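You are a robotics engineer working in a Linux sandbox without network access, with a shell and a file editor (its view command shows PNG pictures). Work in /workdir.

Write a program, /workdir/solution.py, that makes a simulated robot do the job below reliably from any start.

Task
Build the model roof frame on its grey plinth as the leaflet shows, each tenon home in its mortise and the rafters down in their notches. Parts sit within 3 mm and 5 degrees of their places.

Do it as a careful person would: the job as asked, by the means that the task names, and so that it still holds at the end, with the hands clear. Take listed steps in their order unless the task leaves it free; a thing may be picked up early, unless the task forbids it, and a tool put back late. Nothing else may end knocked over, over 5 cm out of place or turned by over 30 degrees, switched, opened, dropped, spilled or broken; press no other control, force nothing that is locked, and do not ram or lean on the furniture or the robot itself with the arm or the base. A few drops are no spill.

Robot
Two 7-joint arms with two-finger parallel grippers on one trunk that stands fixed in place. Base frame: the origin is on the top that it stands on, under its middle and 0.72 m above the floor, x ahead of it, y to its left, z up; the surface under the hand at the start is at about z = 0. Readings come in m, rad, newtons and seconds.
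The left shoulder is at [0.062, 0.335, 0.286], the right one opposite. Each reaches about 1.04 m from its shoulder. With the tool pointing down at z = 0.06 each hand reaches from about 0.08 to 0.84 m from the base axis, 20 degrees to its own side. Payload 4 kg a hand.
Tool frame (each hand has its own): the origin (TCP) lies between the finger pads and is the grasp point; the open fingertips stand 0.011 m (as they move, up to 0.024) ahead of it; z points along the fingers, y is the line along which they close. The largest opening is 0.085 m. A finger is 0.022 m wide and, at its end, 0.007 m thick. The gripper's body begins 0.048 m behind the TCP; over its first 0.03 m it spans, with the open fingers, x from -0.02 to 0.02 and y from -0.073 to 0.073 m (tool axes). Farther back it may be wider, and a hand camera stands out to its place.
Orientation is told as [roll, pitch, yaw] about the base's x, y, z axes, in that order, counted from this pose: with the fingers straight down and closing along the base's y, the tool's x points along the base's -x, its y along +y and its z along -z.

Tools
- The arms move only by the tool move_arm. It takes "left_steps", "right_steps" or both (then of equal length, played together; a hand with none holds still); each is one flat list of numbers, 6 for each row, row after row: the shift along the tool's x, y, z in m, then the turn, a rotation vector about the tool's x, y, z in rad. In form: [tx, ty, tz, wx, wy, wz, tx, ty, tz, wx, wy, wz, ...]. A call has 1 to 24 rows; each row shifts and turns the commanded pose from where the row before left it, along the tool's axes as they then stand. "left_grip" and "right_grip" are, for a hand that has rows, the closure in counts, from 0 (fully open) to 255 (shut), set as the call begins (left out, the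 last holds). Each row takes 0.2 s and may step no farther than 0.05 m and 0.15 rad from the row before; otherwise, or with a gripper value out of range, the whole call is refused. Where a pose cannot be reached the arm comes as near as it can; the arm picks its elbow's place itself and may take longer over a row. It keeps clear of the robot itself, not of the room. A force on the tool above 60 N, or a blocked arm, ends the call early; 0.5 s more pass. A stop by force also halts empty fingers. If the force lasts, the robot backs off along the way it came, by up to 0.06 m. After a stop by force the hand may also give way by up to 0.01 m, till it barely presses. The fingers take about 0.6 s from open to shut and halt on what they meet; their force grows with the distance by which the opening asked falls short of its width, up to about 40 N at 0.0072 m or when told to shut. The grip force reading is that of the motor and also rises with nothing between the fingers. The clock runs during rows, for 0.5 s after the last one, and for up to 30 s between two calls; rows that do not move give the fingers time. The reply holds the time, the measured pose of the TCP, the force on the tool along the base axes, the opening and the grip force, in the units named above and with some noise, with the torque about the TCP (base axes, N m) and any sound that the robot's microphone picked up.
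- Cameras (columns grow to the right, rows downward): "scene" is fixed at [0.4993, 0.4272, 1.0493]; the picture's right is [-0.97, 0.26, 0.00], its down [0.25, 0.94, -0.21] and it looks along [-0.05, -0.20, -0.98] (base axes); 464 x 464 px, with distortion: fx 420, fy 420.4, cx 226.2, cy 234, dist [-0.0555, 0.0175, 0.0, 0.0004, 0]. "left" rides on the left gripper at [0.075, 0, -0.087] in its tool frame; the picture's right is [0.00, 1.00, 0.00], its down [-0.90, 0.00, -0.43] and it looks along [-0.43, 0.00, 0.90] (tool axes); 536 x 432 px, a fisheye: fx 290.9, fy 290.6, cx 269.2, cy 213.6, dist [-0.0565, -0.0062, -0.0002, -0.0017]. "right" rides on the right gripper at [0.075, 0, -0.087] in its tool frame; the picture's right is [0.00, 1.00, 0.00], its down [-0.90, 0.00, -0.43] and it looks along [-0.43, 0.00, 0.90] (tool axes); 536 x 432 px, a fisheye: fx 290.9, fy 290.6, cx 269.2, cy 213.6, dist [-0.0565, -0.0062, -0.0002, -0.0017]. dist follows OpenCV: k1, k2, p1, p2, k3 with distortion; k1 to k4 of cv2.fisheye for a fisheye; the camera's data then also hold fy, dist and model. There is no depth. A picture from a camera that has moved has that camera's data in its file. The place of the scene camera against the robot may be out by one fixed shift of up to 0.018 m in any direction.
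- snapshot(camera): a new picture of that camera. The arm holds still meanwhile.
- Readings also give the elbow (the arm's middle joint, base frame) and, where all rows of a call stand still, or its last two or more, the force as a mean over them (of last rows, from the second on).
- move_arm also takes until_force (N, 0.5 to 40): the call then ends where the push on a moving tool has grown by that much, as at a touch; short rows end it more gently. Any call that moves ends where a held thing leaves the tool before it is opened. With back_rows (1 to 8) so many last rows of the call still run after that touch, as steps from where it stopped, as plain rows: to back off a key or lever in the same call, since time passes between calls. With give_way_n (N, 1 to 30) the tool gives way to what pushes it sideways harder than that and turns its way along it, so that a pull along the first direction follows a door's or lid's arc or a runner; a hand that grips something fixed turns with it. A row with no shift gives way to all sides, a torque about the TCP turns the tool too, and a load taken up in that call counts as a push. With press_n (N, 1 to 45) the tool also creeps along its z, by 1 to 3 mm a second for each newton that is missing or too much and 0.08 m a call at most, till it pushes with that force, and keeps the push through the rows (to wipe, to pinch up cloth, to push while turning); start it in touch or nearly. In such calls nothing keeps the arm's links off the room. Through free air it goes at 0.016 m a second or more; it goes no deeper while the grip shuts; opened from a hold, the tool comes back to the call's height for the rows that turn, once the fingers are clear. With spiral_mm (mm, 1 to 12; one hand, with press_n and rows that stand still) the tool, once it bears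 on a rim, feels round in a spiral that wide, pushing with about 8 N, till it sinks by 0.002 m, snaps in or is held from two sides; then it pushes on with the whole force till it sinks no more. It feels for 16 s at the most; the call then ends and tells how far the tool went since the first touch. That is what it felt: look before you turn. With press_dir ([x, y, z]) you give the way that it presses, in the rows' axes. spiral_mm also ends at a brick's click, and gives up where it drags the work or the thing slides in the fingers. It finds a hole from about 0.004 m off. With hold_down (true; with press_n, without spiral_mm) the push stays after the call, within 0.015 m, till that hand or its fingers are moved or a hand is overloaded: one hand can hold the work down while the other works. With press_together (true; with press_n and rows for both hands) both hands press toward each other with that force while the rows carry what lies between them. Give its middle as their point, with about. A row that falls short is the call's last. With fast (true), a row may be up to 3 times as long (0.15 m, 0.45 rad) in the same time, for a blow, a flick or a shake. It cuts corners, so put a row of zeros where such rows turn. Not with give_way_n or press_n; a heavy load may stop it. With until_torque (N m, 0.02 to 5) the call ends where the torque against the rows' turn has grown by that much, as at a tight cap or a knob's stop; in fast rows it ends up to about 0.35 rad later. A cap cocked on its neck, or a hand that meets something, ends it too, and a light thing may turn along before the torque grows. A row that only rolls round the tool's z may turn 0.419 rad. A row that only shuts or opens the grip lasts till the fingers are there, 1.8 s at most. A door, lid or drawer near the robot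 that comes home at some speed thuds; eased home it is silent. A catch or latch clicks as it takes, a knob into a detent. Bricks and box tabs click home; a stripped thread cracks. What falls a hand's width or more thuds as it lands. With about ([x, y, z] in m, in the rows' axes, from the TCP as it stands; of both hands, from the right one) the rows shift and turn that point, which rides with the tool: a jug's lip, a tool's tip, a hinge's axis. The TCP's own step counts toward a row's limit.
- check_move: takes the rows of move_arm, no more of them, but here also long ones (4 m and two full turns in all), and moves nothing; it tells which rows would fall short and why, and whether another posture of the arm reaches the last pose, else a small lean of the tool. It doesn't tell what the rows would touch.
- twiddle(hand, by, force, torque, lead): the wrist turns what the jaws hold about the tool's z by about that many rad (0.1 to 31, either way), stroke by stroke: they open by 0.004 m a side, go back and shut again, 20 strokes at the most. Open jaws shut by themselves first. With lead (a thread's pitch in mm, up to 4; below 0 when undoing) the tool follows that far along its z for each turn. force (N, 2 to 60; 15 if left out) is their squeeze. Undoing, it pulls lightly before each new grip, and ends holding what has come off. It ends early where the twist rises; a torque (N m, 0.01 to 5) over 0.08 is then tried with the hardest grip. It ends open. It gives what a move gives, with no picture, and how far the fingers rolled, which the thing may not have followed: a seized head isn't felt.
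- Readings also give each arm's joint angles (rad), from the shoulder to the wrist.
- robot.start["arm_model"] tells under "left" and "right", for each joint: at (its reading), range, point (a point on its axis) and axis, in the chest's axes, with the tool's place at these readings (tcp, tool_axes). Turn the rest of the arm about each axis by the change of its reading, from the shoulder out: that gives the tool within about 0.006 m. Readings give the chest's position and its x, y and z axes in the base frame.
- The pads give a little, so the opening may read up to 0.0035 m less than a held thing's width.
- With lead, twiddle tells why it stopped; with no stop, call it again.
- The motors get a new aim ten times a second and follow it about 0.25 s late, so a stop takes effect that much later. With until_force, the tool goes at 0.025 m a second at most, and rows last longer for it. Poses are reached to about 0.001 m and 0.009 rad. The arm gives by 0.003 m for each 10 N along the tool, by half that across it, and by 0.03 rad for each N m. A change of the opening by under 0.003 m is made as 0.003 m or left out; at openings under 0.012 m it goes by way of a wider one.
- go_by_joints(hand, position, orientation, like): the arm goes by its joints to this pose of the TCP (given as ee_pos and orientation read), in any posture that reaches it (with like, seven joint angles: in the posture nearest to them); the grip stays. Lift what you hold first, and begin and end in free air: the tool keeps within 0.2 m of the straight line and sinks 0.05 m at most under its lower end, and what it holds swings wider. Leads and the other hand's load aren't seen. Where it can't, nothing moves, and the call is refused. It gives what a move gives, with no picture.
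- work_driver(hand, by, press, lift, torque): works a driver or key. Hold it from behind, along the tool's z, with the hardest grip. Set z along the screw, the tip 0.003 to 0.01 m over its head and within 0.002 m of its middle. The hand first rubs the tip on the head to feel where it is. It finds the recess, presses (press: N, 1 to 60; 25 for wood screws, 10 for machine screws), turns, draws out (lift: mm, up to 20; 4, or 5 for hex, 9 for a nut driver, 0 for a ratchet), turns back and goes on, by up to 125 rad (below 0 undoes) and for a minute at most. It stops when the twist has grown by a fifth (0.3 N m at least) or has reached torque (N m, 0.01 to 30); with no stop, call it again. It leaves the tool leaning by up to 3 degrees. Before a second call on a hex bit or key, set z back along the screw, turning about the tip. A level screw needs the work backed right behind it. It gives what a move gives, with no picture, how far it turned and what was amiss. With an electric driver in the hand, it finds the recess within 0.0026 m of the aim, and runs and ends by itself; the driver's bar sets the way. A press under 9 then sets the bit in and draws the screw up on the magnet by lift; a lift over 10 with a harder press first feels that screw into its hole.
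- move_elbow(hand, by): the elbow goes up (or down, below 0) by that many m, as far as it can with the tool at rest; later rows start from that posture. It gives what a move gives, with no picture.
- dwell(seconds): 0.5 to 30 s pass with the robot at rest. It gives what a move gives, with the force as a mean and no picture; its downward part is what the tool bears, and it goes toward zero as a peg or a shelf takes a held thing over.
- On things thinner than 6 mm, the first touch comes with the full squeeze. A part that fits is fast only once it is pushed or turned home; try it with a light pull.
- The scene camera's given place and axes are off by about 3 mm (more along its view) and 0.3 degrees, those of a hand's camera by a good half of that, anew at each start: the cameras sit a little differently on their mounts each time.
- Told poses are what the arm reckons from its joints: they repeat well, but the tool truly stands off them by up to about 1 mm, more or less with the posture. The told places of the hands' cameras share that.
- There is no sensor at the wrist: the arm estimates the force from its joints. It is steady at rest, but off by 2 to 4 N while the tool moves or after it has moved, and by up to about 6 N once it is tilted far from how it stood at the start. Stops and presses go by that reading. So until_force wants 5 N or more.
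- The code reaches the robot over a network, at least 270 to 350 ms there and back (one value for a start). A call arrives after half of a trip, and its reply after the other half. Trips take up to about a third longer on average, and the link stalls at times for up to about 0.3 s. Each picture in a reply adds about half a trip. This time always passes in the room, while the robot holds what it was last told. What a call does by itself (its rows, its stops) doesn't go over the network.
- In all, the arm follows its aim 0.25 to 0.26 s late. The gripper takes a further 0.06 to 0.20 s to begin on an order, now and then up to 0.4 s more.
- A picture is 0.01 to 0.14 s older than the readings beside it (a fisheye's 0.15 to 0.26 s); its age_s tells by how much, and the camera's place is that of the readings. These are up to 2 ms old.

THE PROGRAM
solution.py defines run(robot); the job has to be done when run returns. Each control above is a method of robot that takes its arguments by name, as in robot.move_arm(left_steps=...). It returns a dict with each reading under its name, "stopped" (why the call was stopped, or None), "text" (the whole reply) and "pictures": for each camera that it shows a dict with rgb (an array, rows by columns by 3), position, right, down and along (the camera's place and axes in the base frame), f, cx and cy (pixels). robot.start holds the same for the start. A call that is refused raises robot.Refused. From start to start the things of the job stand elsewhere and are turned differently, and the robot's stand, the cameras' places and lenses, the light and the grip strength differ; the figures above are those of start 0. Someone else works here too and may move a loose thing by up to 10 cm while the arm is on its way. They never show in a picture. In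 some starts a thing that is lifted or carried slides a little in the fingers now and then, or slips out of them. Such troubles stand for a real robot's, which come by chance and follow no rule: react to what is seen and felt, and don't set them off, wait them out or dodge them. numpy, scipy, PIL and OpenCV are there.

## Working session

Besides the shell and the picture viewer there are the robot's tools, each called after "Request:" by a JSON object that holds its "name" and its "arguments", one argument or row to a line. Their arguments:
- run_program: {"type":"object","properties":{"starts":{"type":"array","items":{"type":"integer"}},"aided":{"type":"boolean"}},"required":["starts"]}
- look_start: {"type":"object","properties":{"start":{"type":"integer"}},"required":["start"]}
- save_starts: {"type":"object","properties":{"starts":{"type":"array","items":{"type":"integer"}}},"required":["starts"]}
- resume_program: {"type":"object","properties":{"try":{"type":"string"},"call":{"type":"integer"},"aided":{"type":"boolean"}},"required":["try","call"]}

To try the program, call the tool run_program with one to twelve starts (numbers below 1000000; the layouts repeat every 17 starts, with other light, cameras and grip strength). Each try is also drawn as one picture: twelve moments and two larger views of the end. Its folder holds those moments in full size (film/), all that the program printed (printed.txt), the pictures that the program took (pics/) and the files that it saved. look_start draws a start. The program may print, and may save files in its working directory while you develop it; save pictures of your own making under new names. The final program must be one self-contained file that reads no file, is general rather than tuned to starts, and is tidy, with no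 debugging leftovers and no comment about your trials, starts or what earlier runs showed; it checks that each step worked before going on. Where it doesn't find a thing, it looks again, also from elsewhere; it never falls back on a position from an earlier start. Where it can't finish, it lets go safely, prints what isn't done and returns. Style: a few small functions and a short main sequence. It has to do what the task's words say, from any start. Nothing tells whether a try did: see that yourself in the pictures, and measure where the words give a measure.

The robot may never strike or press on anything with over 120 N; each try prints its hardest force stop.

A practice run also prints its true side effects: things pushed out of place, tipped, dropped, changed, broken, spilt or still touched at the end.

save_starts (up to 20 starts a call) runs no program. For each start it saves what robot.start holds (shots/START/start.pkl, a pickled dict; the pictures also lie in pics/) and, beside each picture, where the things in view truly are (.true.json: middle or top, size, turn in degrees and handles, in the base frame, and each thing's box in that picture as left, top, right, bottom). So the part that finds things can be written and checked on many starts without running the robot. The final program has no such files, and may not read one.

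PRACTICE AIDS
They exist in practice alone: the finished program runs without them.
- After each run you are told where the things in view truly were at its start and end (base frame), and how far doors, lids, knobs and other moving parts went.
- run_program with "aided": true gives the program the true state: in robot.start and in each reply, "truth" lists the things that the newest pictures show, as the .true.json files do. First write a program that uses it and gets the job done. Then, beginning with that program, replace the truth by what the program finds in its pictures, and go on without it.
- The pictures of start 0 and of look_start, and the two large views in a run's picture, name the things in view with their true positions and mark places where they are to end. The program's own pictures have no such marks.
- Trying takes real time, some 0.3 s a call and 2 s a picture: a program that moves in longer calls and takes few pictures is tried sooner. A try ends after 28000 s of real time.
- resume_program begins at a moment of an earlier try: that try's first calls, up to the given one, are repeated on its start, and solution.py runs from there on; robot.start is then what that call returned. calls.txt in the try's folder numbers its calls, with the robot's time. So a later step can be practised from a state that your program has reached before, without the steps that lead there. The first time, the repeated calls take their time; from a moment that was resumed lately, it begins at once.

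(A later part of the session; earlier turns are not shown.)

Request:
{"name": "run_program", "arguments": {
  "starts": [104,105,106,107,108,109]
}}

```text
start 104: the program ran to its end; ended at 870 s after 443 calls; force stops 0; side effects: none; picture: runs/026_start104/film.png
truly, at the start (base frame, m): model plinth middle [0.516, 0.192, 0.02], turned 178.0 degrees; long model post middle [0.315, 0.3, 0.067], turned 178.0 degrees; long model post middle [0.267, 0.301, 0.067], turned 178.0 degrees; long model post middle [0.219, 0.303, 0.067], turned 178.0 degrees; long model post middle [0.316, 0.348, 0.067], turned 178.0 degrees; model tie beam middle [0.611, 0.327, 0.017], turned -92.0 degrees; short model post middle [0.268, 0.349, 0.048], turned 178.0 degrees; model tie beam middle [0.429, 0.332, 0.017], turned -92.0 degrees; short model post middle [0.22, 0.351, 0.048], turned 178.0 degrees; notched model beam middle [0.703, 0.16, 0.017], turned -104.0 degrees; notched model beam middle [0.77, 0.209, 0.017], turned -92.0 degrees; notched model beam middle [0.818, 0.208, 0.017], turned -92.0 degrees; model rafter pair middle [0.334, 0.17, 0.067], turned 178.0 degrees; model rafter pair middle [0.288, 0.172, 0.067], turned 178.0 degrees; model rafter pair middle [0.242, 0.173, 0.067], turned 178.0 degrees; model rafter pair middle [0.196, 0.175, 0.067], turned 178.0 degrees
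truly, at the end (base frame, m): model plinth middle [0.517, 0.192, 0.02], turned 178.0 degrees; long model post middle [0.603, 0.245, 0.076], turned 88.0 degrees; long model post middle [0.434, 0.25, 0.076], turned 178.0 degrees; long model post middle [0.43, 0.14, 0.076], turned 178.0 degrees; long model post middle [0.6, 0.135, 0.076], turned 178.0 degrees; model tie beam middle [0.432, 0.195, 0.109], turned 178.0 degrees; short model post middle [0.602, 0.19, 0.143], turned 178.0 degrees; model tie beam middle [0.602, 0.19, 0.109], turned 178.0 degrees; short model post middle [0.432, 0.195, 0.143], turned 178.0 degrees; notched model beam middle [0.515, 0.137, 0.125], turned -2.0 degrees; notched model beam middle [0.519, 0.247, 0.125], turned -2.0 degrees; notched model beam middle [0.517, 0.192, 0.177], turned -2.0 degrees; model rafter pair middle [0.629, 0.189, 0.151], turned -2.0 degrees; model rafter pair middle [0.557, 0.191, 0.151], turned -2.0 degrees; model rafter pair middle [0.477, 0.193, 0.151], turned -2.0 degrees; model rafter pair middle [0.405, 0.195, 0.151], turned 178.0 degrees
Trouble: it is not known how the long post lies
Trouble: the grasp missed
Trouble: stopped in row 3 (left hand): the held thing left the tool; the commanded pose is now the measured one
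The frame is built.

start 105: the program ran to its end; ended at 707 s after 376 calls; force stops 0; side effects: none; picture: runs/026_start105/film.png
truly, at the start (base frame, m): model plinth middle [0.507, 0.187, 0.02], turned 180.0 degrees; long model post middle [0.303, 0.289, 0.067], turned 180.0 degrees; long model post middle [0.255, 0.29, 0.067], turned 180.0 degrees; long model post middle [0.207, 0.29, 0.067], turned 180.0 degrees; long model post middle [0.303, 0.337, 0.067], turned 180.0 degrees; model tie beam middle [0.598, 0.324, 0.017], turned -90.0 degrees; short model post middle [0.255, 0.338, 0.048], turned 180.0 degrees; model tie beam middle [0.416, 0.325, 0.017], turned -90.0 degrees; short model post middle [0.207, 0.338, 0.048], turned 180.0 degrees; notched model beam middle [0.712, 0.211, 0.017], turned -90.0 degrees; notched model beam middle [0.897, 0.243, 0.013], turned 116.0 degrees; notched model beam middle [0.794, 0.15, 0.017], turned -96.0 degrees; model rafter pair middle [0.325, 0.16, 0.067], turned 180.0 degrees; model rafter pair middle [0.279, 0.161, 0.067], turned 180.0 degrees; model rafter pair middle [0.233, 0.161, 0.067], turned 180.0 degrees; model rafter pair middle [0.187, 0.161, 0.067], turned 180.0 degrees
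truly, at the end (base frame, m): model plinth middle [0.507, 0.187, 0.02], turned 180.0 degrees; long model post middle [0.593, 0.242, 0.076], turned 180.0 degrees; long model post middle [0.423, 0.243, 0.076], turned 180.0 degrees; long model post middle [0.422, 0.133, 0.076], turned 180.0 degrees; long model post middle [0.592, 0.131, 0.076], turned 180.0 degrees; model tie beam middle [0.423, 0.188, 0.109], turned 180.0 degrees; short model post middle [0.593, 0.186, 0.143], turned 180.0 degrees; model tie beam middle [0.593, 0.186, 0.109], turned 0.0 degrees; short model post middle [0.423, 0.188, 0.143], turned 180.0 degrees; notched model beam middle [0.508, 0.132, 0.125], turned 0.0 degrees; notched model beam middle [0.509, 0.187, 0.177], turned 179.0 degrees; notched model beam middle [0.508, 0.242, 0.125], turned 0.0 degrees; model rafter pair middle [0.62, 0.186, 0.151], turned 0.0 degrees; model rafter pair middle [0.548, 0.187, 0.151], turned 180.0 degrees; model rafter pair middle [0.468, 0.188, 0.151], turned 180.0 degrees; model rafter pair middle [0.396, 0.189, 0.151], turned 180.0 degrees
The frame is built.

start 106: the program ran to its end; ended at 1009 s after 496 calls; force stops 0; side effects: none; picture: runs/026_start106/film.png
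truly, at the start (base frame, m): model plinth middle [0.487, 0.175, 0.02], turned 177.0 degrees; long model post middle [0.287, 0.286, 0.067], turned 177.0 degrees; long model post middle [0.239, 0.288, 0.067], turned 177.0 degrees; long model post middle [0.191, 0.291, 0.067], turned 177.0 degrees; long model post middle [0.289, 0.334, 0.067], turned 177.0 degrees; model tie beam middle [0.587, 0.327, 0.017], turned -86.0 degrees; short model post middle [0.241, 0.336, 0.048], turned 177.0 degrees; model tie beam middle [0.421, 0.371, 0.009], turned -93.0 degrees; short model post middle [0.193, 0.339, 0.048], turned 177.0 degrees; notched model beam middle [0.703, 0.24, 0.017], turned 90.0 degrees; notched model beam middle [0.74, 0.188, 0.017], turned -93.0 degrees; notched model beam middle [0.887, 0.15, 0.008], turned 68.0 degrees; model rafter pair middle [0.303, 0.156, 0.067], turned 177.0 degrees; model rafter pair middle [0.257, 0.158, 0.067], turned 177.0 degrees; model rafter pair middle [0.212, 0.161, 0.067], turned 177.0 degrees; model rafter pair middle [0.166, 0.163, 0.067], turned 177.0 degrees
truly, at the end (base frame, m): model plinth middle [0.487, 0.175, 0.02], turned 177.0 degrees; long model post middle [0.575, 0.226, 0.076], turned 87.0 degrees; long model post middle [0.405, 0.234, 0.076], turned 177.0 degrees; long model post middle [0.399, 0.124, 0.076], turned 177.0 degrees; long model post middle [0.569, 0.116, 0.076], turned 177.0 degrees; model tie beam middle [0.402, 0.179, 0.109], turned 177.0 degrees; short model post middle [0.572, 0.171, 0.143], turned 177.0 degrees; model tie beam middle [0.572, 0.171, 0.109], turned -3.0 degrees; short model post middle [0.402, 0.178, 0.143], turned 177.0 degrees; notched model beam middle [0.484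, 0.12, 0.125], turned 177.0 degrees; notched model beam middle [0.49, 0.23, 0.125], turned -3.0 degrees; notched model beam middle [0.487, 0.175, 0.177], turned 177.0 degrees; model rafter pair middle [0.599, 0.17, 0.151], turned -3.0 degrees; model rafter pair middle [0.527, 0.172, 0.151], turned 177.0 degrees; model rafter pair middle [0.447, 0.176, 0.151], turned 177.0 degrees; model rafter pair middle [0.375, 0.18, 0.151], turned -3.0 degrees
Trouble: stopped in row 9 (left hand): the held thing left the tool; the commanded pose is now the measured one
Trouble: stopped in row 12 (left hand): the held thing left the tool; the commanded pose is now the measured one
Trouble: stopped in row 6 (left hand): the held thing left the tool; the commanded pose is now the measured one
Trouble: stopped in row 3 (left hand): the held thing left the tool; the commanded pose is now the measured one
The frame is built.

start 107: the program ran to its end; ended at 694 s after 378 calls; force stops 0; side effects: none; picture: runs/026_start107/film.png
truly, at the start (base frame, m): model plinth middle [0.557, 0.184, 0.02], turned 177.0 degrees; long model post middle [0.358, 0.296, 0.067], turned 177.0 degrees; long model post middle [0.31, 0.298, 0.067], turned 177.0 degrees; long model post middle [0.262, 0.3, 0.067], turned 177.0 degrees; long model post middle [0.36, 0.344, 0.067], turned 177.0 degrees; model tie beam middle [0.654, 0.317, 0.017], turned -93.0 degrees; short model post middle [0.312, 0.346, 0.048], turned 177.0 degrees; model tie beam middle [0.472, 0.326, 0.017], turned -93.0 degrees; short model post middle [0.264, 0.348, 0.048], turned 177.0 degrees; notched model beam middle [0.763, 0.199, 0.017], turned -93.0 degrees; notched model beam middle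 [0.811, 0.197, 0.017], turned -93.0 degrees; notched model beam middle [0.887, 0.236, 0.017], turned 103.0 degrees; model rafter pair middle [0.374, 0.166, 0.067], turned 177.0 degrees; model rafter pair middle [0.328, 0.168, 0.067], turned 177.0 degrees; model rafter pair middle [0.282, 0.17, 0.067], turned 177.0 degrees; model rafter pair middle [0.236, 0.173, 0.067], turned 177.0 degrees
truly, at the end (base frame, m): model plinth middle [0.558, 0.184, 0.02], turned 177.0 degrees; long model post middle [0.646, 0.235, 0.076], turned 177.0 degrees; long model post middle [0.476, 0.243, 0.076], turned 177.0 degrees; long model post middle [0.47, 0.134, 0.076], turned 177.0 degrees; long model post middle [0.64, 0.125, 0.076], turned 177.0 degrees; model tie beam middle [0.473, 0.188, 0.109], turned 177.0 degrees; short model post middle [0.643, 0.18, 0.143], turned 178.0 degrees; model tie beam middle [0.643, 0.18, 0.109], turned 177.0 degrees; short model post middle [0.474, 0.188, 0.143], turned 177.0 degrees; notched model beam middle [0.555, 0.129, 0.125], turned -3.0 degrees; notched model beam middle [0.561, 0.239, 0.125], turned -3.0 degrees; notched model beam middle [0.558, 0.184, 0.177], turned -3.0 degrees; model rafter pair middle [0.67, 0.18, 0.151], turned 177.0 degrees; model rafter pair middle [0.598, 0.183, 0.151], turned 177.0 degrees; model rafter pair middle [0.518, 0.186, 0.151], turned 177.0 degrees; model rafter pair middle [0.447, 0.189, 0.151], turned 177.0 degrees
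The frame is built.

start 108: the program ran to its end; ended at 715 s after 371 calls; force stops 0; side effects: none; picture: runs/026_start108/film.png
truly, at the start (base frame, m): model plinth middle [0.53, 0.185, 0.02], turned 180.0 degrees; long model post middle [0.325, 0.286, 0.067], turned 180.0 degrees; long model post middle [0.277, 0.286, 0.067], turned 180.0 degrees; long model post middle [0.229, 0.286, 0.067], turned 180.0 degrees; long model post middle [0.325, 0.334, 0.067], turned 180.0 degrees; model tie beam middle [0.62, 0.322, 0.017], turned -90.0 degrees; short model post middle [0.277, 0.334, 0.048], turned 180.0 degrees; model tie beam middle [0.546, 0.384, 0.009], turned -178.0 degrees; short model post middle [0.229, 0.334, 0.048], turned 180.0 degrees; notched model beam middle [0.714, 0.156, 0.017], turned 80.0 degrees; notched model beam middle [0.783, 0.21, 0.017], turned -90.0 degrees; notched model beam middle [0.856, 0.169, 0.017], turned -82.0 degrees; model rafter pair middle [0.348, 0.157, 0.067], turned 180.0 degrees; model rafter pair middle [0.302, 0.157, 0.067], turned 180.0 degrees; model rafter pair middle [0.256, 0.157, 0.067], turned 180.0 degrees; model rafter pair middle [0.21, 0.157, 0.067], turned 180.0 degrees
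truly, at the end (base frame, m): model plinth middle [0.53, 0.185, 0.02], turned -180.0 degrees; long model post middle [0.616, 0.24, 0.076], turned -180.0 degrees; long model post middle [0.446, 0.24, 0.076], turned -180.0 degrees; long model post middle [0.446, 0.13, 0.076], turned -180.0 degrees; long model post middle [0.616, 0.13, 0.076], turned -180.0 degrees; model tie beam middle [0.446, 0.185, 0.109], turned -180.0 degrees; short model post middle [0.616, 0.186, 0.143], turned -90.0 degrees; model tie beam middle [0.616, 0.185, 0.109], turned 0.0 degrees; short model post middle [0.446, 0.185, 0.143], turned -180.0 degrees; notched model beam middle [0.531, 0.13, 0.125], turned -180.0 degrees; notched model beam middle [0.531, 0.24, 0.125], turned 0.0 degrees; notched model beam middle [0.531, 0.185, 0.177], turned -180.0 degrees; model rafter pair middle [0.643, 0.186, 0.151], turned -180.0 degrees; model rafter pair middle [0.571, 0.186, 0.151], turned -180.0 degrees; model rafter pair middle [0.491, 0.185, 0.151], turned 180.0 degrees; model rafter pair middle [0.419, 0.185, 0.151], turned 180.0 degrees
The frame is built.

start 109: the program ran to its end; ended at 933 s after 474 calls; force stops 0; side effects: none; picture: runs/026_start109/film.png
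truly, at the start (base frame, m): model plinth middle [0.491, 0.164, 0.02], turned 177.0 degrees; long model post middle [0.291, 0.276, 0.067], turned 177.0 degrees; long model post middle [0.243, 0.279, 0.067], turned 177.0 degrees; long model post middle [0.195, 0.281, 0.067], turned 177.0 degrees; long model post middle [0.294, 0.324, 0.067], turned 177.0 degrees; model tie beam middle [0.588, 0.296, 0.017], turned -93.0 degrees; short model post middle [0.246, 0.326, 0.048], turned 177.0 degrees; model tie beam middle [0.406, 0.306, 0.017], turned -93.0 degrees; short model post middle [0.198, 0.329, 0.048], turned 177.0 degrees; notched model beam middle [0.697, 0.178, 0.017], turned -93.0 degrees; notched model beam middle [0.745, 0.176, 0.017], turned -93.0 degrees; notched model beam middle [0.867, 0.216, 0.014], turned 112.0 degrees; model rafter pair middle [0.307, 0.146, 0.067], turned 177.0 degrees; model rafter pair middle [0.261, 0.148, 0.067], turned 177.0 degrees; model rafter pair middle [0.215, 0.151, 0.067], turned 177.0 degrees; model rafter pair middle [0.17, 0.153, 0.067], turned 177.0 degrees
truly, at the end (base frame, m): model plinth middle [0.491, 0.164, 0.02], turned 177.0 degrees; long model post middle [0.579, 0.215, 0.076], turned 177.0 degrees; long model post middle [0.409, 0.224, 0.076], turned -93.0 degrees; long model post middle [0.403, 0.114, 0.076], turned 87.0 degrees; long model post middle [0.573, 0.105, 0.076], turned 177.0 degrees; model tie beam middle [0.406, 0.169, 0.109], turned 177.0 degrees; short model post middle [0.576, 0.16, 0.143], turned 177.0 degrees; model tie beam middle [0.576, 0.16, 0.109], turned 177.0 degrees; short model post middle [0.407, 0.169, 0.143], turned 177.0 degrees; notched model beam middle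 [0.488, 0.11, 0.125], turned -3.0 degrees; notched model beam middle [0.494, 0.219, 0.125], turned -3.0 degrees; notched model beam middle [0.491, 0.165, 0.177], turned 177.0 degrees; model rafter pair middle [0.603, 0.159, 0.151], turned 177.0 degrees; model rafter pair middle [0.531, 0.163, 0.151], turned 177.0 degrees; model rafter pair middle [0.452, 0.167, 0.151], turned 177.0 degrees; model rafter pair middle [0.38, 0.171, 0.151], turned 177.0 degrees
Trouble: stopped in row 5 (left hand): the held thing left the tool; the commanded pose is now the measured one
Trouble: stopped in row 3 (left hand): the held thing left the tool; the commanded pose is now the measured one
The frame is built.
```

```bash
cd /workdir; ls runs/026_start104 | head -20; cat runs/026_start104/printed.txt | head; grep -n 'left the tool' runs/026_start10*/calls.txt | cut -c1-260; head -5 runs/026_start104/calls.txt | cut -c1-300
```

```text
calls.txt
film
film.png
pics
printed.txt
solution.py
Trouble: it is not known how the long post lies
Trouble: the grasp missed
Trouble: stopped in row 3 (left hand): the held thing left the tool; the commanded pose is now the measured one
The frame is built.
1 3.4 s move_arm
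2 4.5 s move_arm
3 4.8 s snapshot
4 6.2 s move_arm
5 9.5 s move_arm
```

View /workdir/runs/026_start106/film.png

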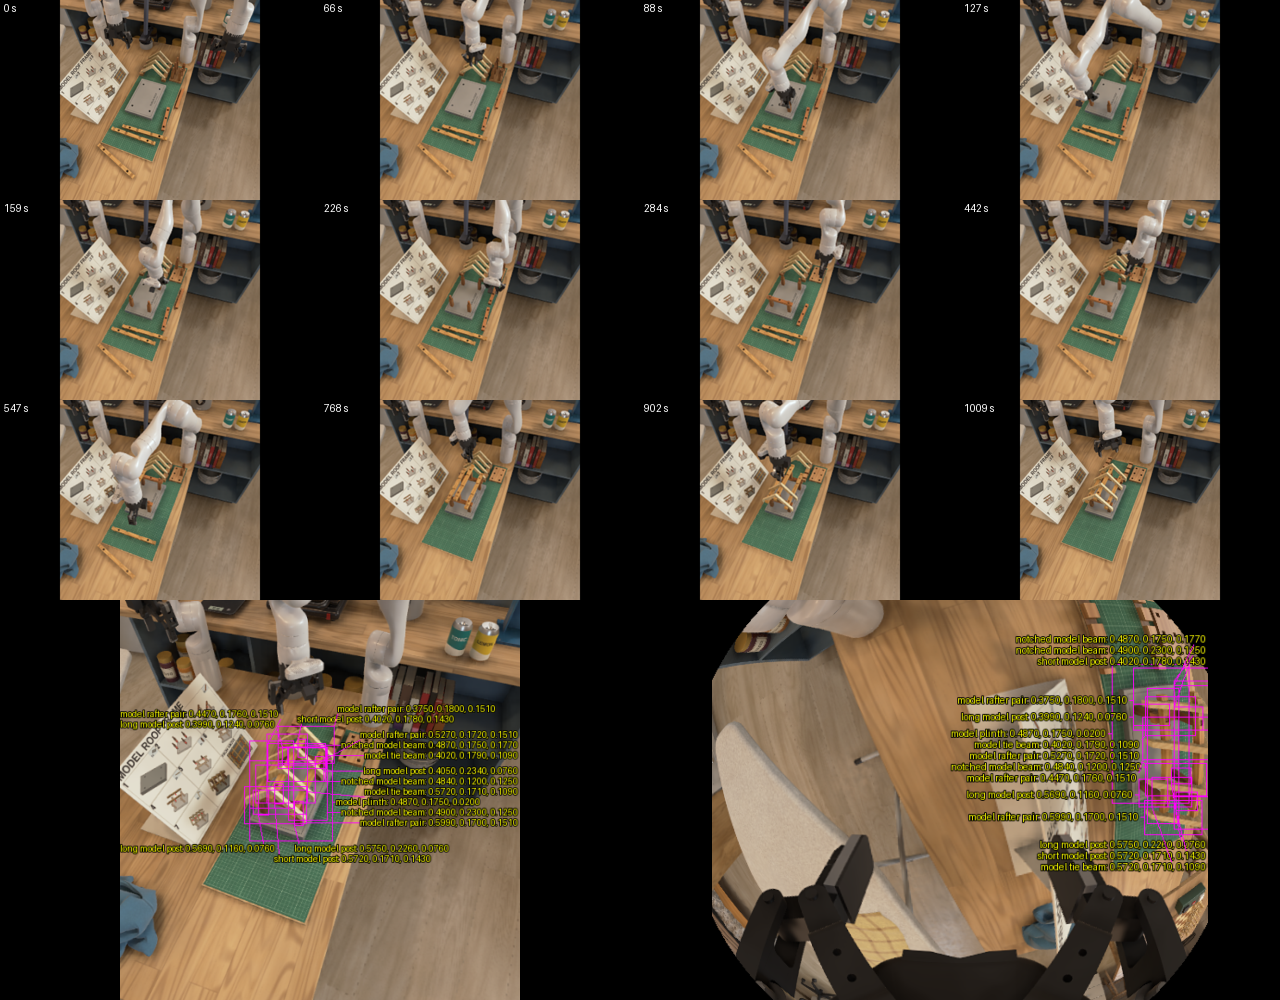

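Request:
{"name": "run_program", "arguments": {
  "starts": [110,111,112,113,114,115]
}}

```text
start 110: the program ran to its end; ended at 666 s after 361 calls; force stops 0; side effects: none; picture: runs/027_start110/film.png
truly, at the start (base frame, m): model plinth middle [0.47, 0.191, 0.02], turned -179.0 degrees; long model post middle [0.262, 0.286, 0.067], turned -179.0 degrees; long model post middle [0.214, 0.285, 0.067], turned -179.0 degrees; long model post middle [0.166, 0.284, 0.067], turned -179.0 degrees; long model post middle [0.261, 0.334, 0.067], turned -179.0 degrees; model tie beam middle [0.556, 0.33, 0.017], turned -89.0 degrees; short model post middle [0.213, 0.333, 0.048], turned -179.0 degrees; model tie beam middle [0.374, 0.325, 0.017], turned -89.0 degrees; short model post middle [0.165, 0.332, 0.048], turned -179.0 degrees; notched model beam middle [0.674, 0.221, 0.017], turned -89.0 degrees; notched model beam middle [0.722, 0.222, 0.017], turned -89.0 degrees; notched model beam middle [0.846, 0.178, 0.014], turned 64.0 degrees; model rafter pair middle [0.289, 0.158, 0.067], turned -179.0 degrees; model rafter pair middle [0.243, 0.157, 0.067], turned -179.0 degrees; model rafter pair middle [0.197, 0.156, 0.067], turned -179.0 degrees; model rafter pair middle [0.151, 0.155, 0.067], turned -179.0 degrees
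truly, at the end (base frame, m): model plinth middle [0.47, 0.191, 0.02], turned -179.0 degrees; long model post middle [0.553, 0.248, 0.076], turned -89.0 degrees; long model post middle [0.384, 0.244, 0.076], turned -179.0 degrees; long model post middle [0.386, 0.133, 0.076], turned 91.0 degrees; long model post middle [0.556, 0.138, 0.076], turned -179.0 degrees; model tie beam middle [0.385, 0.188, 0.109], turned -179.0 degrees; short model post middle [0.555, 0.193, 0.143], turned -89.0 degrees; model tie beam middle [0.555, 0.193, 0.109], turned 2.0 degrees; short model post middle [0.385, 0.189, 0.143], turned -179.0 degrees; notched model beam middle [0.471, 0.136, 0.125], turned 1.0 degrees; notched model beam middle [0.469, 0.245, 0.125], turned 1.0 degrees; notched model beam middle [0.47, 0.191, 0.177], turned 1.0 degrees; model rafter pair middle [0.582, 0.193, 0.151], turned 1.0 degrees; model rafter pair middle [0.51, 0.192, 0.151], turned -179.0 degrees; model rafter pair middle [0.43, 0.19, 0.151], turned -179.0 degrees; model rafter pair middle [0.358, 0.189, 0.151], turned 1.0 degrees
The frame is built.

start 111: the program ran to its end; ended at 695 s after 381 calls; force stops 0; side effects: none; picture: runs/027_start111/film.png
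truly, at the start (base frame, m): model plinth middle [0.567, 0.173, 0.02], turned 176.0 degrees; long model post middle [0.37, 0.288, 0.067], turned 176.0 degrees; long model post middle [0.322, 0.292, 0.067], turned 176.0 degrees; long model post middle [0.274, 0.295, 0.067], turned 176.0 degrees; long model post middle [0.373, 0.336, 0.067], turned 176.0 degrees; model tie beam middle [0.666, 0.303, 0.017], turned -94.0 degrees; short model post middle [0.325, 0.34, 0.048], turned 176.0 degrees; model tie beam middle [0.485, 0.316, 0.017], turned -94.0 degrees; short model post middle [0.277, 0.343, 0.048], turned 176.0 degrees; notched model beam middle [0.773, 0.183, 0.017], turned -94.0 degrees; notched model beam middle [0.821, 0.18, 0.017], turned -94.0 degrees; notched model beam middle [0.869, 0.176, 0.017], turned -94.0 degrees; model rafter pair middle [0.383, 0.158, 0.067], turned 176.0 degrees; model rafter pair middle [0.337, 0.161, 0.067], turned 176.0 degrees; model rafter pair middle [0.291, 0.165, 0.067], turned 176.0 degrees; model rafter pair middle [0.246, 0.168, 0.067], turned 176.0 degrees
truly, at the end (base frame, m): model plinth middle [0.567, 0.173, 0.02], turned 176.0 degrees; long model post middle [0.656, 0.222, 0.076], turned 176.0 degrees; long model post middle [0.486, 0.234, 0.076], turned 176.0 degrees; long model post middle [0.479, 0.124, 0.076], turned 176.0 degrees; long model post middle [0.648, 0.112, 0.076], turned 176.0 degrees; model tie beam middle [0.483, 0.179, 0.109], turned 176.0 degrees; short model post middle [0.652, 0.168, 0.143], turned 176.0 degrees; model tie beam middle [0.652, 0.167, 0.109], turned 176.0 degrees; short model post middle [0.483, 0.179, 0.143], turned 176.0 degrees; notched model beam middle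 [0.564, 0.118, 0.125], turned -4.0 degrees; notched model beam middle [0.571, 0.228, 0.125], turned -4.0 degrees; notched model beam middle [0.568, 0.173, 0.177], turned 176.0 degrees; model rafter pair middle [0.679, 0.166, 0.151], turned 176.0 degrees; model rafter pair middle [0.607, 0.17, 0.151], turned 176.0 degrees; model rafter pair middle [0.528, 0.176, 0.151], turned 176.0 degrees; model rafter pair middle [0.456, 0.181, 0.151], turned 176.0 degrees
The frame is built.

start 112: the program ran to its end; ended at 760 s after 388 calls; force stops 0; side effects: none; picture: runs/027_start112/film.png
truly, at the start (base frame, m): model plinth middle [0.493, 0.184, 0.02], turned 178.0 degrees; long model post middle [0.291, 0.29, 0.067], turned 178.0 degrees; long model post middle [0.243, 0.292, 0.067], turned 178.0 degrees; long model post middle [0.195, 0.293, 0.067], turned 178.0 degrees; long model post middle [0.293, 0.338, 0.067], turned 178.0 degrees; model tie beam middle [0.577, 0.311, 0.017], turned 86.0 degrees; short model post middle [0.245, 0.34, 0.048], turned 178.0 degrees; model tie beam middle [0.405, 0.323, 0.017], turned -92.0 degrees; short model post middle [0.197, 0.341, 0.048], turned 178.0 degrees; notched model beam middle [0.699, 0.203, 0.017], turned -92.0 degrees; notched model beam middle [0.747, 0.201, 0.017], turned -92.0 degrees; notched model beam middle [0.827, 0.128, 0.017], turned -79.0 degrees; model rafter pair middle [0.311, 0.161, 0.067], turned 178.0 degrees; model rafter pair middle [0.265, 0.162, 0.067], turned 178.0 degrees; model rafter pair middle [0.219, 0.163, 0.067], turned 178.0 degrees; model rafter pair middle [0.173, 0.165, 0.067], turned 178.0 degrees
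truly, at the end (base frame, m): model plinth middle [0.493, 0.184, 0.02], turned 178.0 degrees; long model post middle [0.58, 0.236, 0.076], turned 179.0 degrees; long model post middle [0.41, 0.241, 0.076], turned 88.0 degrees; long model post middle [0.407, 0.131, 0.076], turned 178.0 degrees; long model post middle [0.577, 0.126, 0.076], turned 89.0 degrees; model tie beam middle [0.409, 0.185, 0.109], turned -2.0 degrees; short model post middle [0.579, 0.182, 0.143], turned 179.0 degrees; model tie beam middle [0.579, 0.181, 0.109], turned 178.0 degrees; short model post middle [0.409, 0.186, 0.143], turned 89.0 degrees; notched model beam middle [0.493, 0.129, 0.125], turned -1.0 degrees; notched model beam middle [0.496, 0.238, 0.125], turned -1.0 degrees; notched model beam middle [0.494, 0.184, 0.177], turned -1.0 degrees; model rafter pair middle [0.606, 0.182, 0.151], turned 178.0 degrees; model rafter pair middle [0.534, 0.183, 0.151], turned 179.0 degrees; model rafter pair middle [0.454, 0.184, 0.151], turned 178.0 degrees; model rafter pair middle [0.382, 0.187, 0.151], turned -2.0 degrees
Trouble: stopped in row 6 (left hand): the held thing left the tool; the commanded pose is now the measured one
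The frame is built.

start 113: the program ran to its end; ended at 732 s after 403 calls; force stops 0; side effects: none; picture: runs/027_start113/film.png
truly, at the start (base frame, m): model plinth middle [0.509, 0.178, 0.02], turned 180.0 degrees; long model post middle [0.305, 0.28, 0.067], turned 180.0 degrees; long model post middle [0.257, 0.281, 0.067], turned 180.0 degrees; long model post middle [0.209, 0.281, 0.067], turned 180.0 degrees; long model post middle [0.305, 0.328, 0.067], turned 180.0 degrees; model tie beam middle [0.682, 0.283, 0.017], turned -179.0 degrees; short model post middle [0.257, 0.329, 0.048], turned 180.0 degrees; model tie beam middle [0.418, 0.315, 0.017], turned -90.0 degrees; short model post middle [0.209, 0.329, 0.048], turned 180.0 degrees; notched model beam middle [0.714, 0.201, 0.017], turned -90.0 degrees; notched model beam middle [0.762, 0.201, 0.017], turned -90.0 degrees; notched model beam middle [0.817, 0.257, 0.017], turned -82.0 degrees; model rafter pair middle [0.326, 0.151, 0.067], turned 180.0 degrees; model rafter pair middle [0.28, 0.151, 0.067], turned 180.0 degrees; model rafter pair middle [0.234, 0.152, 0.067], turned 180.0 degrees; model rafter pair middle [0.188, 0.152, 0.067], turned 180.0 degrees
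truly, at the end (base frame, m): model plinth middle [0.509, 0.178, 0.02], turned 180.0 degrees; long model post middle [0.595, 0.232, 0.076], turned 179.0 degrees; long model post middle [0.424, 0.233, 0.076], turned 179.0 degrees; long model post middle [0.424, 0.123, 0.076], turned 180.0 degrees; long model post middle [0.594, 0.122, 0.076], turned 180.0 degrees; model tie beam middle [0.424, 0.178, 0.109], turned -1.0 degrees; short model post middle [0.594, 0.177, 0.143], turned 180.0 degrees; model tie beam middle [0.594, 0.177, 0.109], turned 179.0 degrees; short model post middle [0.424, 0.178, 0.143], turned 180.0 degrees; notched model beam middle [0.509, 0.123, 0.125], turned 0.0 degrees; notched model beam middle [0.51, 0.232, 0.125], turned 0.0 degrees; notched model beam middle [0.509, 0.178, 0.177], turned 0.0 degrees; model rafter pair middle [0.622, 0.178, 0.151], turned 180.0 degrees; model rafter pair middle [0.55, 0.178, 0.151], turned 180.0 degrees; model rafter pair middle [0.47, 0.178, 0.151], turned 0.0 degrees; model rafter pair middle [0.398, 0.179, 0.151], turned 180.0 degrees
Trouble: stopped in row 5 (left hand): the held thing left the tool; the commanded pose is now the measured one
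The frame is built.

start 114: the program ran to its end; ended at 849 s after 449 calls; force stops 0; side effects: none; picture: runs/027_start114/film.png
truly, at the start (base frame, m): model plinth middle [0.479, 0.179, 0.02], turned -180.0 degrees; long model post middle [0.274, 0.28, 0.067], turned -180.0 degrees; long model post middle [0.226, 0.28, 0.067], turned -180.0 degrees; long model post middle [0.178, 0.279, 0.067], turned -180.0 degrees; long model post middle [0.274, 0.328, 0.067], turned -180.0 degrees; model tie beam middle [0.587, 0.373, 0.009], turned -94.0 degrees; short model post middle [0.226, 0.328, 0.048], turned -180.0 degrees; model tie beam middle [0.373, 0.379, 0.009], turned 93.0 degrees; short model post middle [0.178, 0.327, 0.048], turned -180.0 degrees; notched model beam middle [0.684, 0.205, 0.017], turned -90.0 degrees; notched model beam middle [0.904, 0.193, 0.008], turned -71.0 degrees; notched model beam middle [0.78, 0.205, 0.017], turned -90.0 degrees; model rafter pair middle [0.297, 0.151, 0.067], turned -180.0 degrees; model rafter pair middle [0.251, 0.151, 0.067], turned -180.0 degrees; model rafter pair middle [0.205, 0.15, 0.067], turned -180.0 degrees; model rafter pair middle [0.159, 0.15, 0.067], turned -180.0 degrees
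truly, at the end (base frame, m): model plinth middle [0.479, 0.18, 0.02], turned -180.0 degrees; long model post middle [0.564, 0.235, 0.076], turned -180.0 degrees; long model post middle [0.394, 0.234, 0.076], turned -180.0 degrees; long model post middle [0.395, 0.124, 0.076], turned -179.0 degrees; long model post middle [0.565, 0.125, 0.076], turned -89.0 degrees; model tie beam middle [0.395, 0.179, 0.109], turned 0.0 degrees; short model post middle [0.565, 0.18, 0.143], turned 91.0 degrees; model tie beam middle [0.565, 0.18, 0.109], turned -180.0 degrees; short model post middle [0.395, 0.179, 0.143], turned -89.0 degrees; notched model beam middle [0.48, 0.125, 0.125], turned 0.0 degrees; notched model beam middle [0.48, 0.18, 0.177], turned 1.0 degrees; notched model beam middle [0.48, 0.235, 0.125], turned 0.0 degrees; model rafter pair middle [0.592, 0.181, 0.151], turned 0.0 degrees; model rafter pair middle [0.52, 0.18, 0.151], turned -180.0 degrees; model rafter pair middle [0.44, 0.179, 0.151], turned -180.0 degrees; model rafter pair middle [0.369, 0.179, 0.151], turned -180.0 degrees
Trouble: stopped in row 10 (left hand): the held thing left the tool; the commanded pose is now the measured one
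Trouble: stopped in row 3 (left hand): the held thing left the tool; the commanded pose is now the measured one
The frame is built.

start 115: the program did not end by itself; ended at 33 s after 21 calls; force stops 0; side effects: none; picture: runs/027_start115/film.png
truly, at the start (base frame, m): model plinth middle [0.496, 0.191, 0.02], turned 178.0 degrees; long model post middle [0.294, 0.298, 0.067], turned 178.0 degrees; long model post middle [0.246, 0.3, 0.067], turned 178.0 degrees; long model post middle [0.198, 0.301, 0.067], turned 178.0 degrees; long model post middle [0.296, 0.346, 0.067], turned 178.0 degrees; model tie beam middle [0.606, 0.297, 0.017], turned -90.0 degrees; short model post middle [0.248, 0.348, 0.048], turned 178.0 degrees; model tie beam middle [0.408, 0.331, 0.017], turned -92.0 degrees; short model post middle [0.2, 0.349, 0.048], turned 178.0 degrees; notched model beam middle [0.867, 0.25, 0.009], turned 92.0 degrees; notched model beam middle [0.746, 0.161, 0.017], turned 87.0 degrees; notched model beam middle [0.798, 0.207, 0.017], turned -92.0 degrees; model rafter pair middle [0.313, 0.169, 0.067], turned 178.0 degrees; model rafter pair middle [0.267, 0.17, 0.067], turned 178.0 degrees; model rafter pair middle [0.221, 0.172, 0.067], turned 178.0 degrees; model rafter pair middle [0.175, 0.173, 0.067], turned 178.0 degrees
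truly, at the end (base frame, m): model plinth middle [0.496, 0.191, 0.02], turned 178.0 degrees; long model post middle [0.294, 0.298, 0.067], turned 178.0 degrees; long model post middle [0.246, 0.3, 0.067], turned 178.0 degrees; long model post middle [0.198, 0.301, 0.067], turned 178.0 degrees; long model post middle [0.296, 0.346, 0.067], turned 178.0 degrees; model tie beam middle [0.606, 0.297, 0.017], turned -90.0 degrees; short model post middle [0.248, 0.348, 0.048], turned 178.0 degrees; model tie beam middle [0.408, 0.331, 0.017], turned -92.0 degrees; short model post middle [0.2, 0.349, 0.048], turned 178.0 degrees; notched model beam middle [0.867, 0.25, 0.009], turned 92.0 degrees; notched model beam middle [0.746, 0.161, 0.017], turned 87.0 degrees; notched model beam middle [0.798, 0.207, 0.017], turned -92.0 degrees; model rafter pair middle [0.313, 0.169, 0.067], turned 178.0 degrees; model rafter pair middle [0.267, 0.17, 0.067], turned 178.0 degrees; model rafter pair middle [0.221, 0.172, 0.067], turned 178.0 degrees; model rafter pair middle [0.175, 0.173, 0.067], turned 178.0 degrees
```

```bash
cd /workdir; ls -la --time-style=full-iso runs/027_start115 runs/027_start115/pics | head -50; cat runs/027_start115/printed.txt; cat runs/027_start115/calls.txt | tail -8; dmesg 2>&1 | tail -20; free -m; ls -la --time-style=full-iso runs/027_start11[234]/printed.txt; ls -la --time-style=full-iso runs/027_start114/pics | sed -n '4,40p' | awk '{print $7,$9}' | grep png
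```

```text
runs/027_start115:
total 1268
drwxr-xr-x  4 agent agent    4096 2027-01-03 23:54:17.775466463 +0000 .
drwxr-xr-x 66 agent agent    4096 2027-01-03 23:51:38.111459728 +0000 ..
-rw-r--r--  1 agent agent     386 1970-01-01 00:00:00.000000000 +0000 calls.txt
drwxr-xr-x  2 agent agent    4096 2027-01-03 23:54:17.575466454 +0000 film
-rw-r--r--  1 agent agent 1198821 1970-01-01 00:00:00.000000000 +0000 film.png
drwxr-xr-x  2 agent agent    4096 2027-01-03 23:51:47.223277966 +0000 pics
-rw-r--r--  1 agent agent       0 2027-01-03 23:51:05.891458369 +0000 printed.txt
-rw-r--r--  1 agent agent   77416 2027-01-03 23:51:05.560552857 +0000 solution.py

runs/027_start115/pics:
total 4308
drwxr-xr-x 2 agent agent   4096 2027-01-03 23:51:47.223277966 +0000 .
drwxr-xr-x 4 agent agent   4096 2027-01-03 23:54:17.775466463 +0000 ..
-rw-r--r-- 1 agent agent    276 1970-01-01 00:00:00.000000000 +0000 000_left.json
-rw-r--r-- 1 agent agent 359122 1970-01-01 00:00:00.000000000 +0000 000_left.png
-rw-r--r-- 1 agent agent    274 1970-01-01 00:00:00.000000000 +0000 000_right.json
-rw-r--r-- 1 agent agent 339934 1970-01-01 00:00:00.000000000 +0000 000_right.png
-rw-r--r-- 1 agent agent    272 1970-01-01 00:00:00.000000000 +0000 000_scene.json
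-rw-r--r-- 1 agent agent 342614 1970-01-01 00:00:00.000000000 +0000 000_scene.png
-rw-r--r-- 1 agent agent    271 1970-01-01 00:00:00.000000000 +0000 003_scene.json
-rw-r--r-- 1 agent agent 341545 1970-01-01 00:00:00.000000000 +0000 003_scene.png
-rw-r--r-- 1 agent agent    280 1970-01-01 00:00:00.000000000 +0000 006_left.json
-rw-r--r-- 1 agent agent 363450 1970-01-01 00:00:00.000000000 +0000 006_left.png
-rw-r--r-- 1 agent agent    280 1970-01-01 00:00:00.000000000 +0000 009_left.json
-rw-r--r-- 1 agent agent 368576 1970-01-01 00:00:00.000000000 +0000 009_left.png
-rw-r--r-- 1 agent agent    281 1970-01-01 00:00:00.000000000 +0000 011_left.json
-rw-r--r-- 1 agent agent 371115 1970-01-01 00:00:00.000000000 +0000 011_left.png
-rw-r--r-- 1 agent agent    280 1970-01-01 00:00:00.000000000 +0000 013_left.json
-rw-r--r-- 1 agent agent 367188 1970-01-01 00:00:00.000000000 +0000 013_left.png
-rw-r--r-- 1 agent agent    277 1970-01-01 00:00:00.000000000 +0000 017_left.json
-rw-r--r-- 1 agent agent 369190 1970-01-01 00:00:00.000000000 +0000 017_left.png
-rw-r--r-- 1 agent agent    279 1970-01-01 00:00:00.000000000 +0000 020_left.json
-rw-r--r-- 1 agent agent 372353 1970-01-01 00:00:00.000000000 +0000 020_left.png
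-rw-r--r-- 1 agent agent    281 1970-01-01 00:00:00.000000000 +0000 023_left.json
-rw-r--r-- 1 agent agent 361717 1970-01-01 00:00:00.000000000 +0000 023_left.png
-rw-r--r-- 1 agent agent    280 1970-01-01 00:00:00.000000000 +0000 025_left.json
-rw-r--r-- 1 agent agent 380573 1970-01-01 00:00:00.000000000 +0000 025_left.png
14 21.7 s snapshot
15 23.5 s move_elbow
16 26.0 s move_arm
17 26.4 s snapshot
18 30.2 s move_arm
19 30.6 s snapshot
20 32.7 s move_arm
21 33.0 s snapshot
bash: line 59: dmesg: command not found
               total        used        free      shared  buff/cache   available
Mem:            3984         272        3790          13          90        3712
Swap:              0           0           0
-rw-r--r-- 1 agent agent 132 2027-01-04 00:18:13.191527006 +0000 runs/027_start112/printed.txt
-rw-r--r-- 1 agent agent 132 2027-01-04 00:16:45.767523319 +0000 runs/027_start113/printed.txt
-rw-r--r-- 1 agent agent 245 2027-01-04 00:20:33.955532943 +0000 runs/027_start114/printed.txt
00:00:00.000000000 000_left.png
00:00:00.000000000 000_right.png
00:00:00.000000000 000_scene.png
00:00:00.000000000 003_scene.png
00:00:00.000000000 006_left.png
00:00:00.000000000 009_left.png
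00:00:00.000000000 011_left.png
00:00:00.000000000 014_left.png
00:00:00.000000000 017_left.png
00:00:00.000000000 020_left.png
00:00:00.000000000 024_left.png
00:00:00.000000000 027_left.png
00:00:00.000000000 031_left.png
00:00:00.000000000 037_left.png
00:00:00.000000000 040_left.png
00:00:00.000000000 042_left.png
00:00:00.000000000 044_left.png
00:00:00.000000000 048_left.png
```

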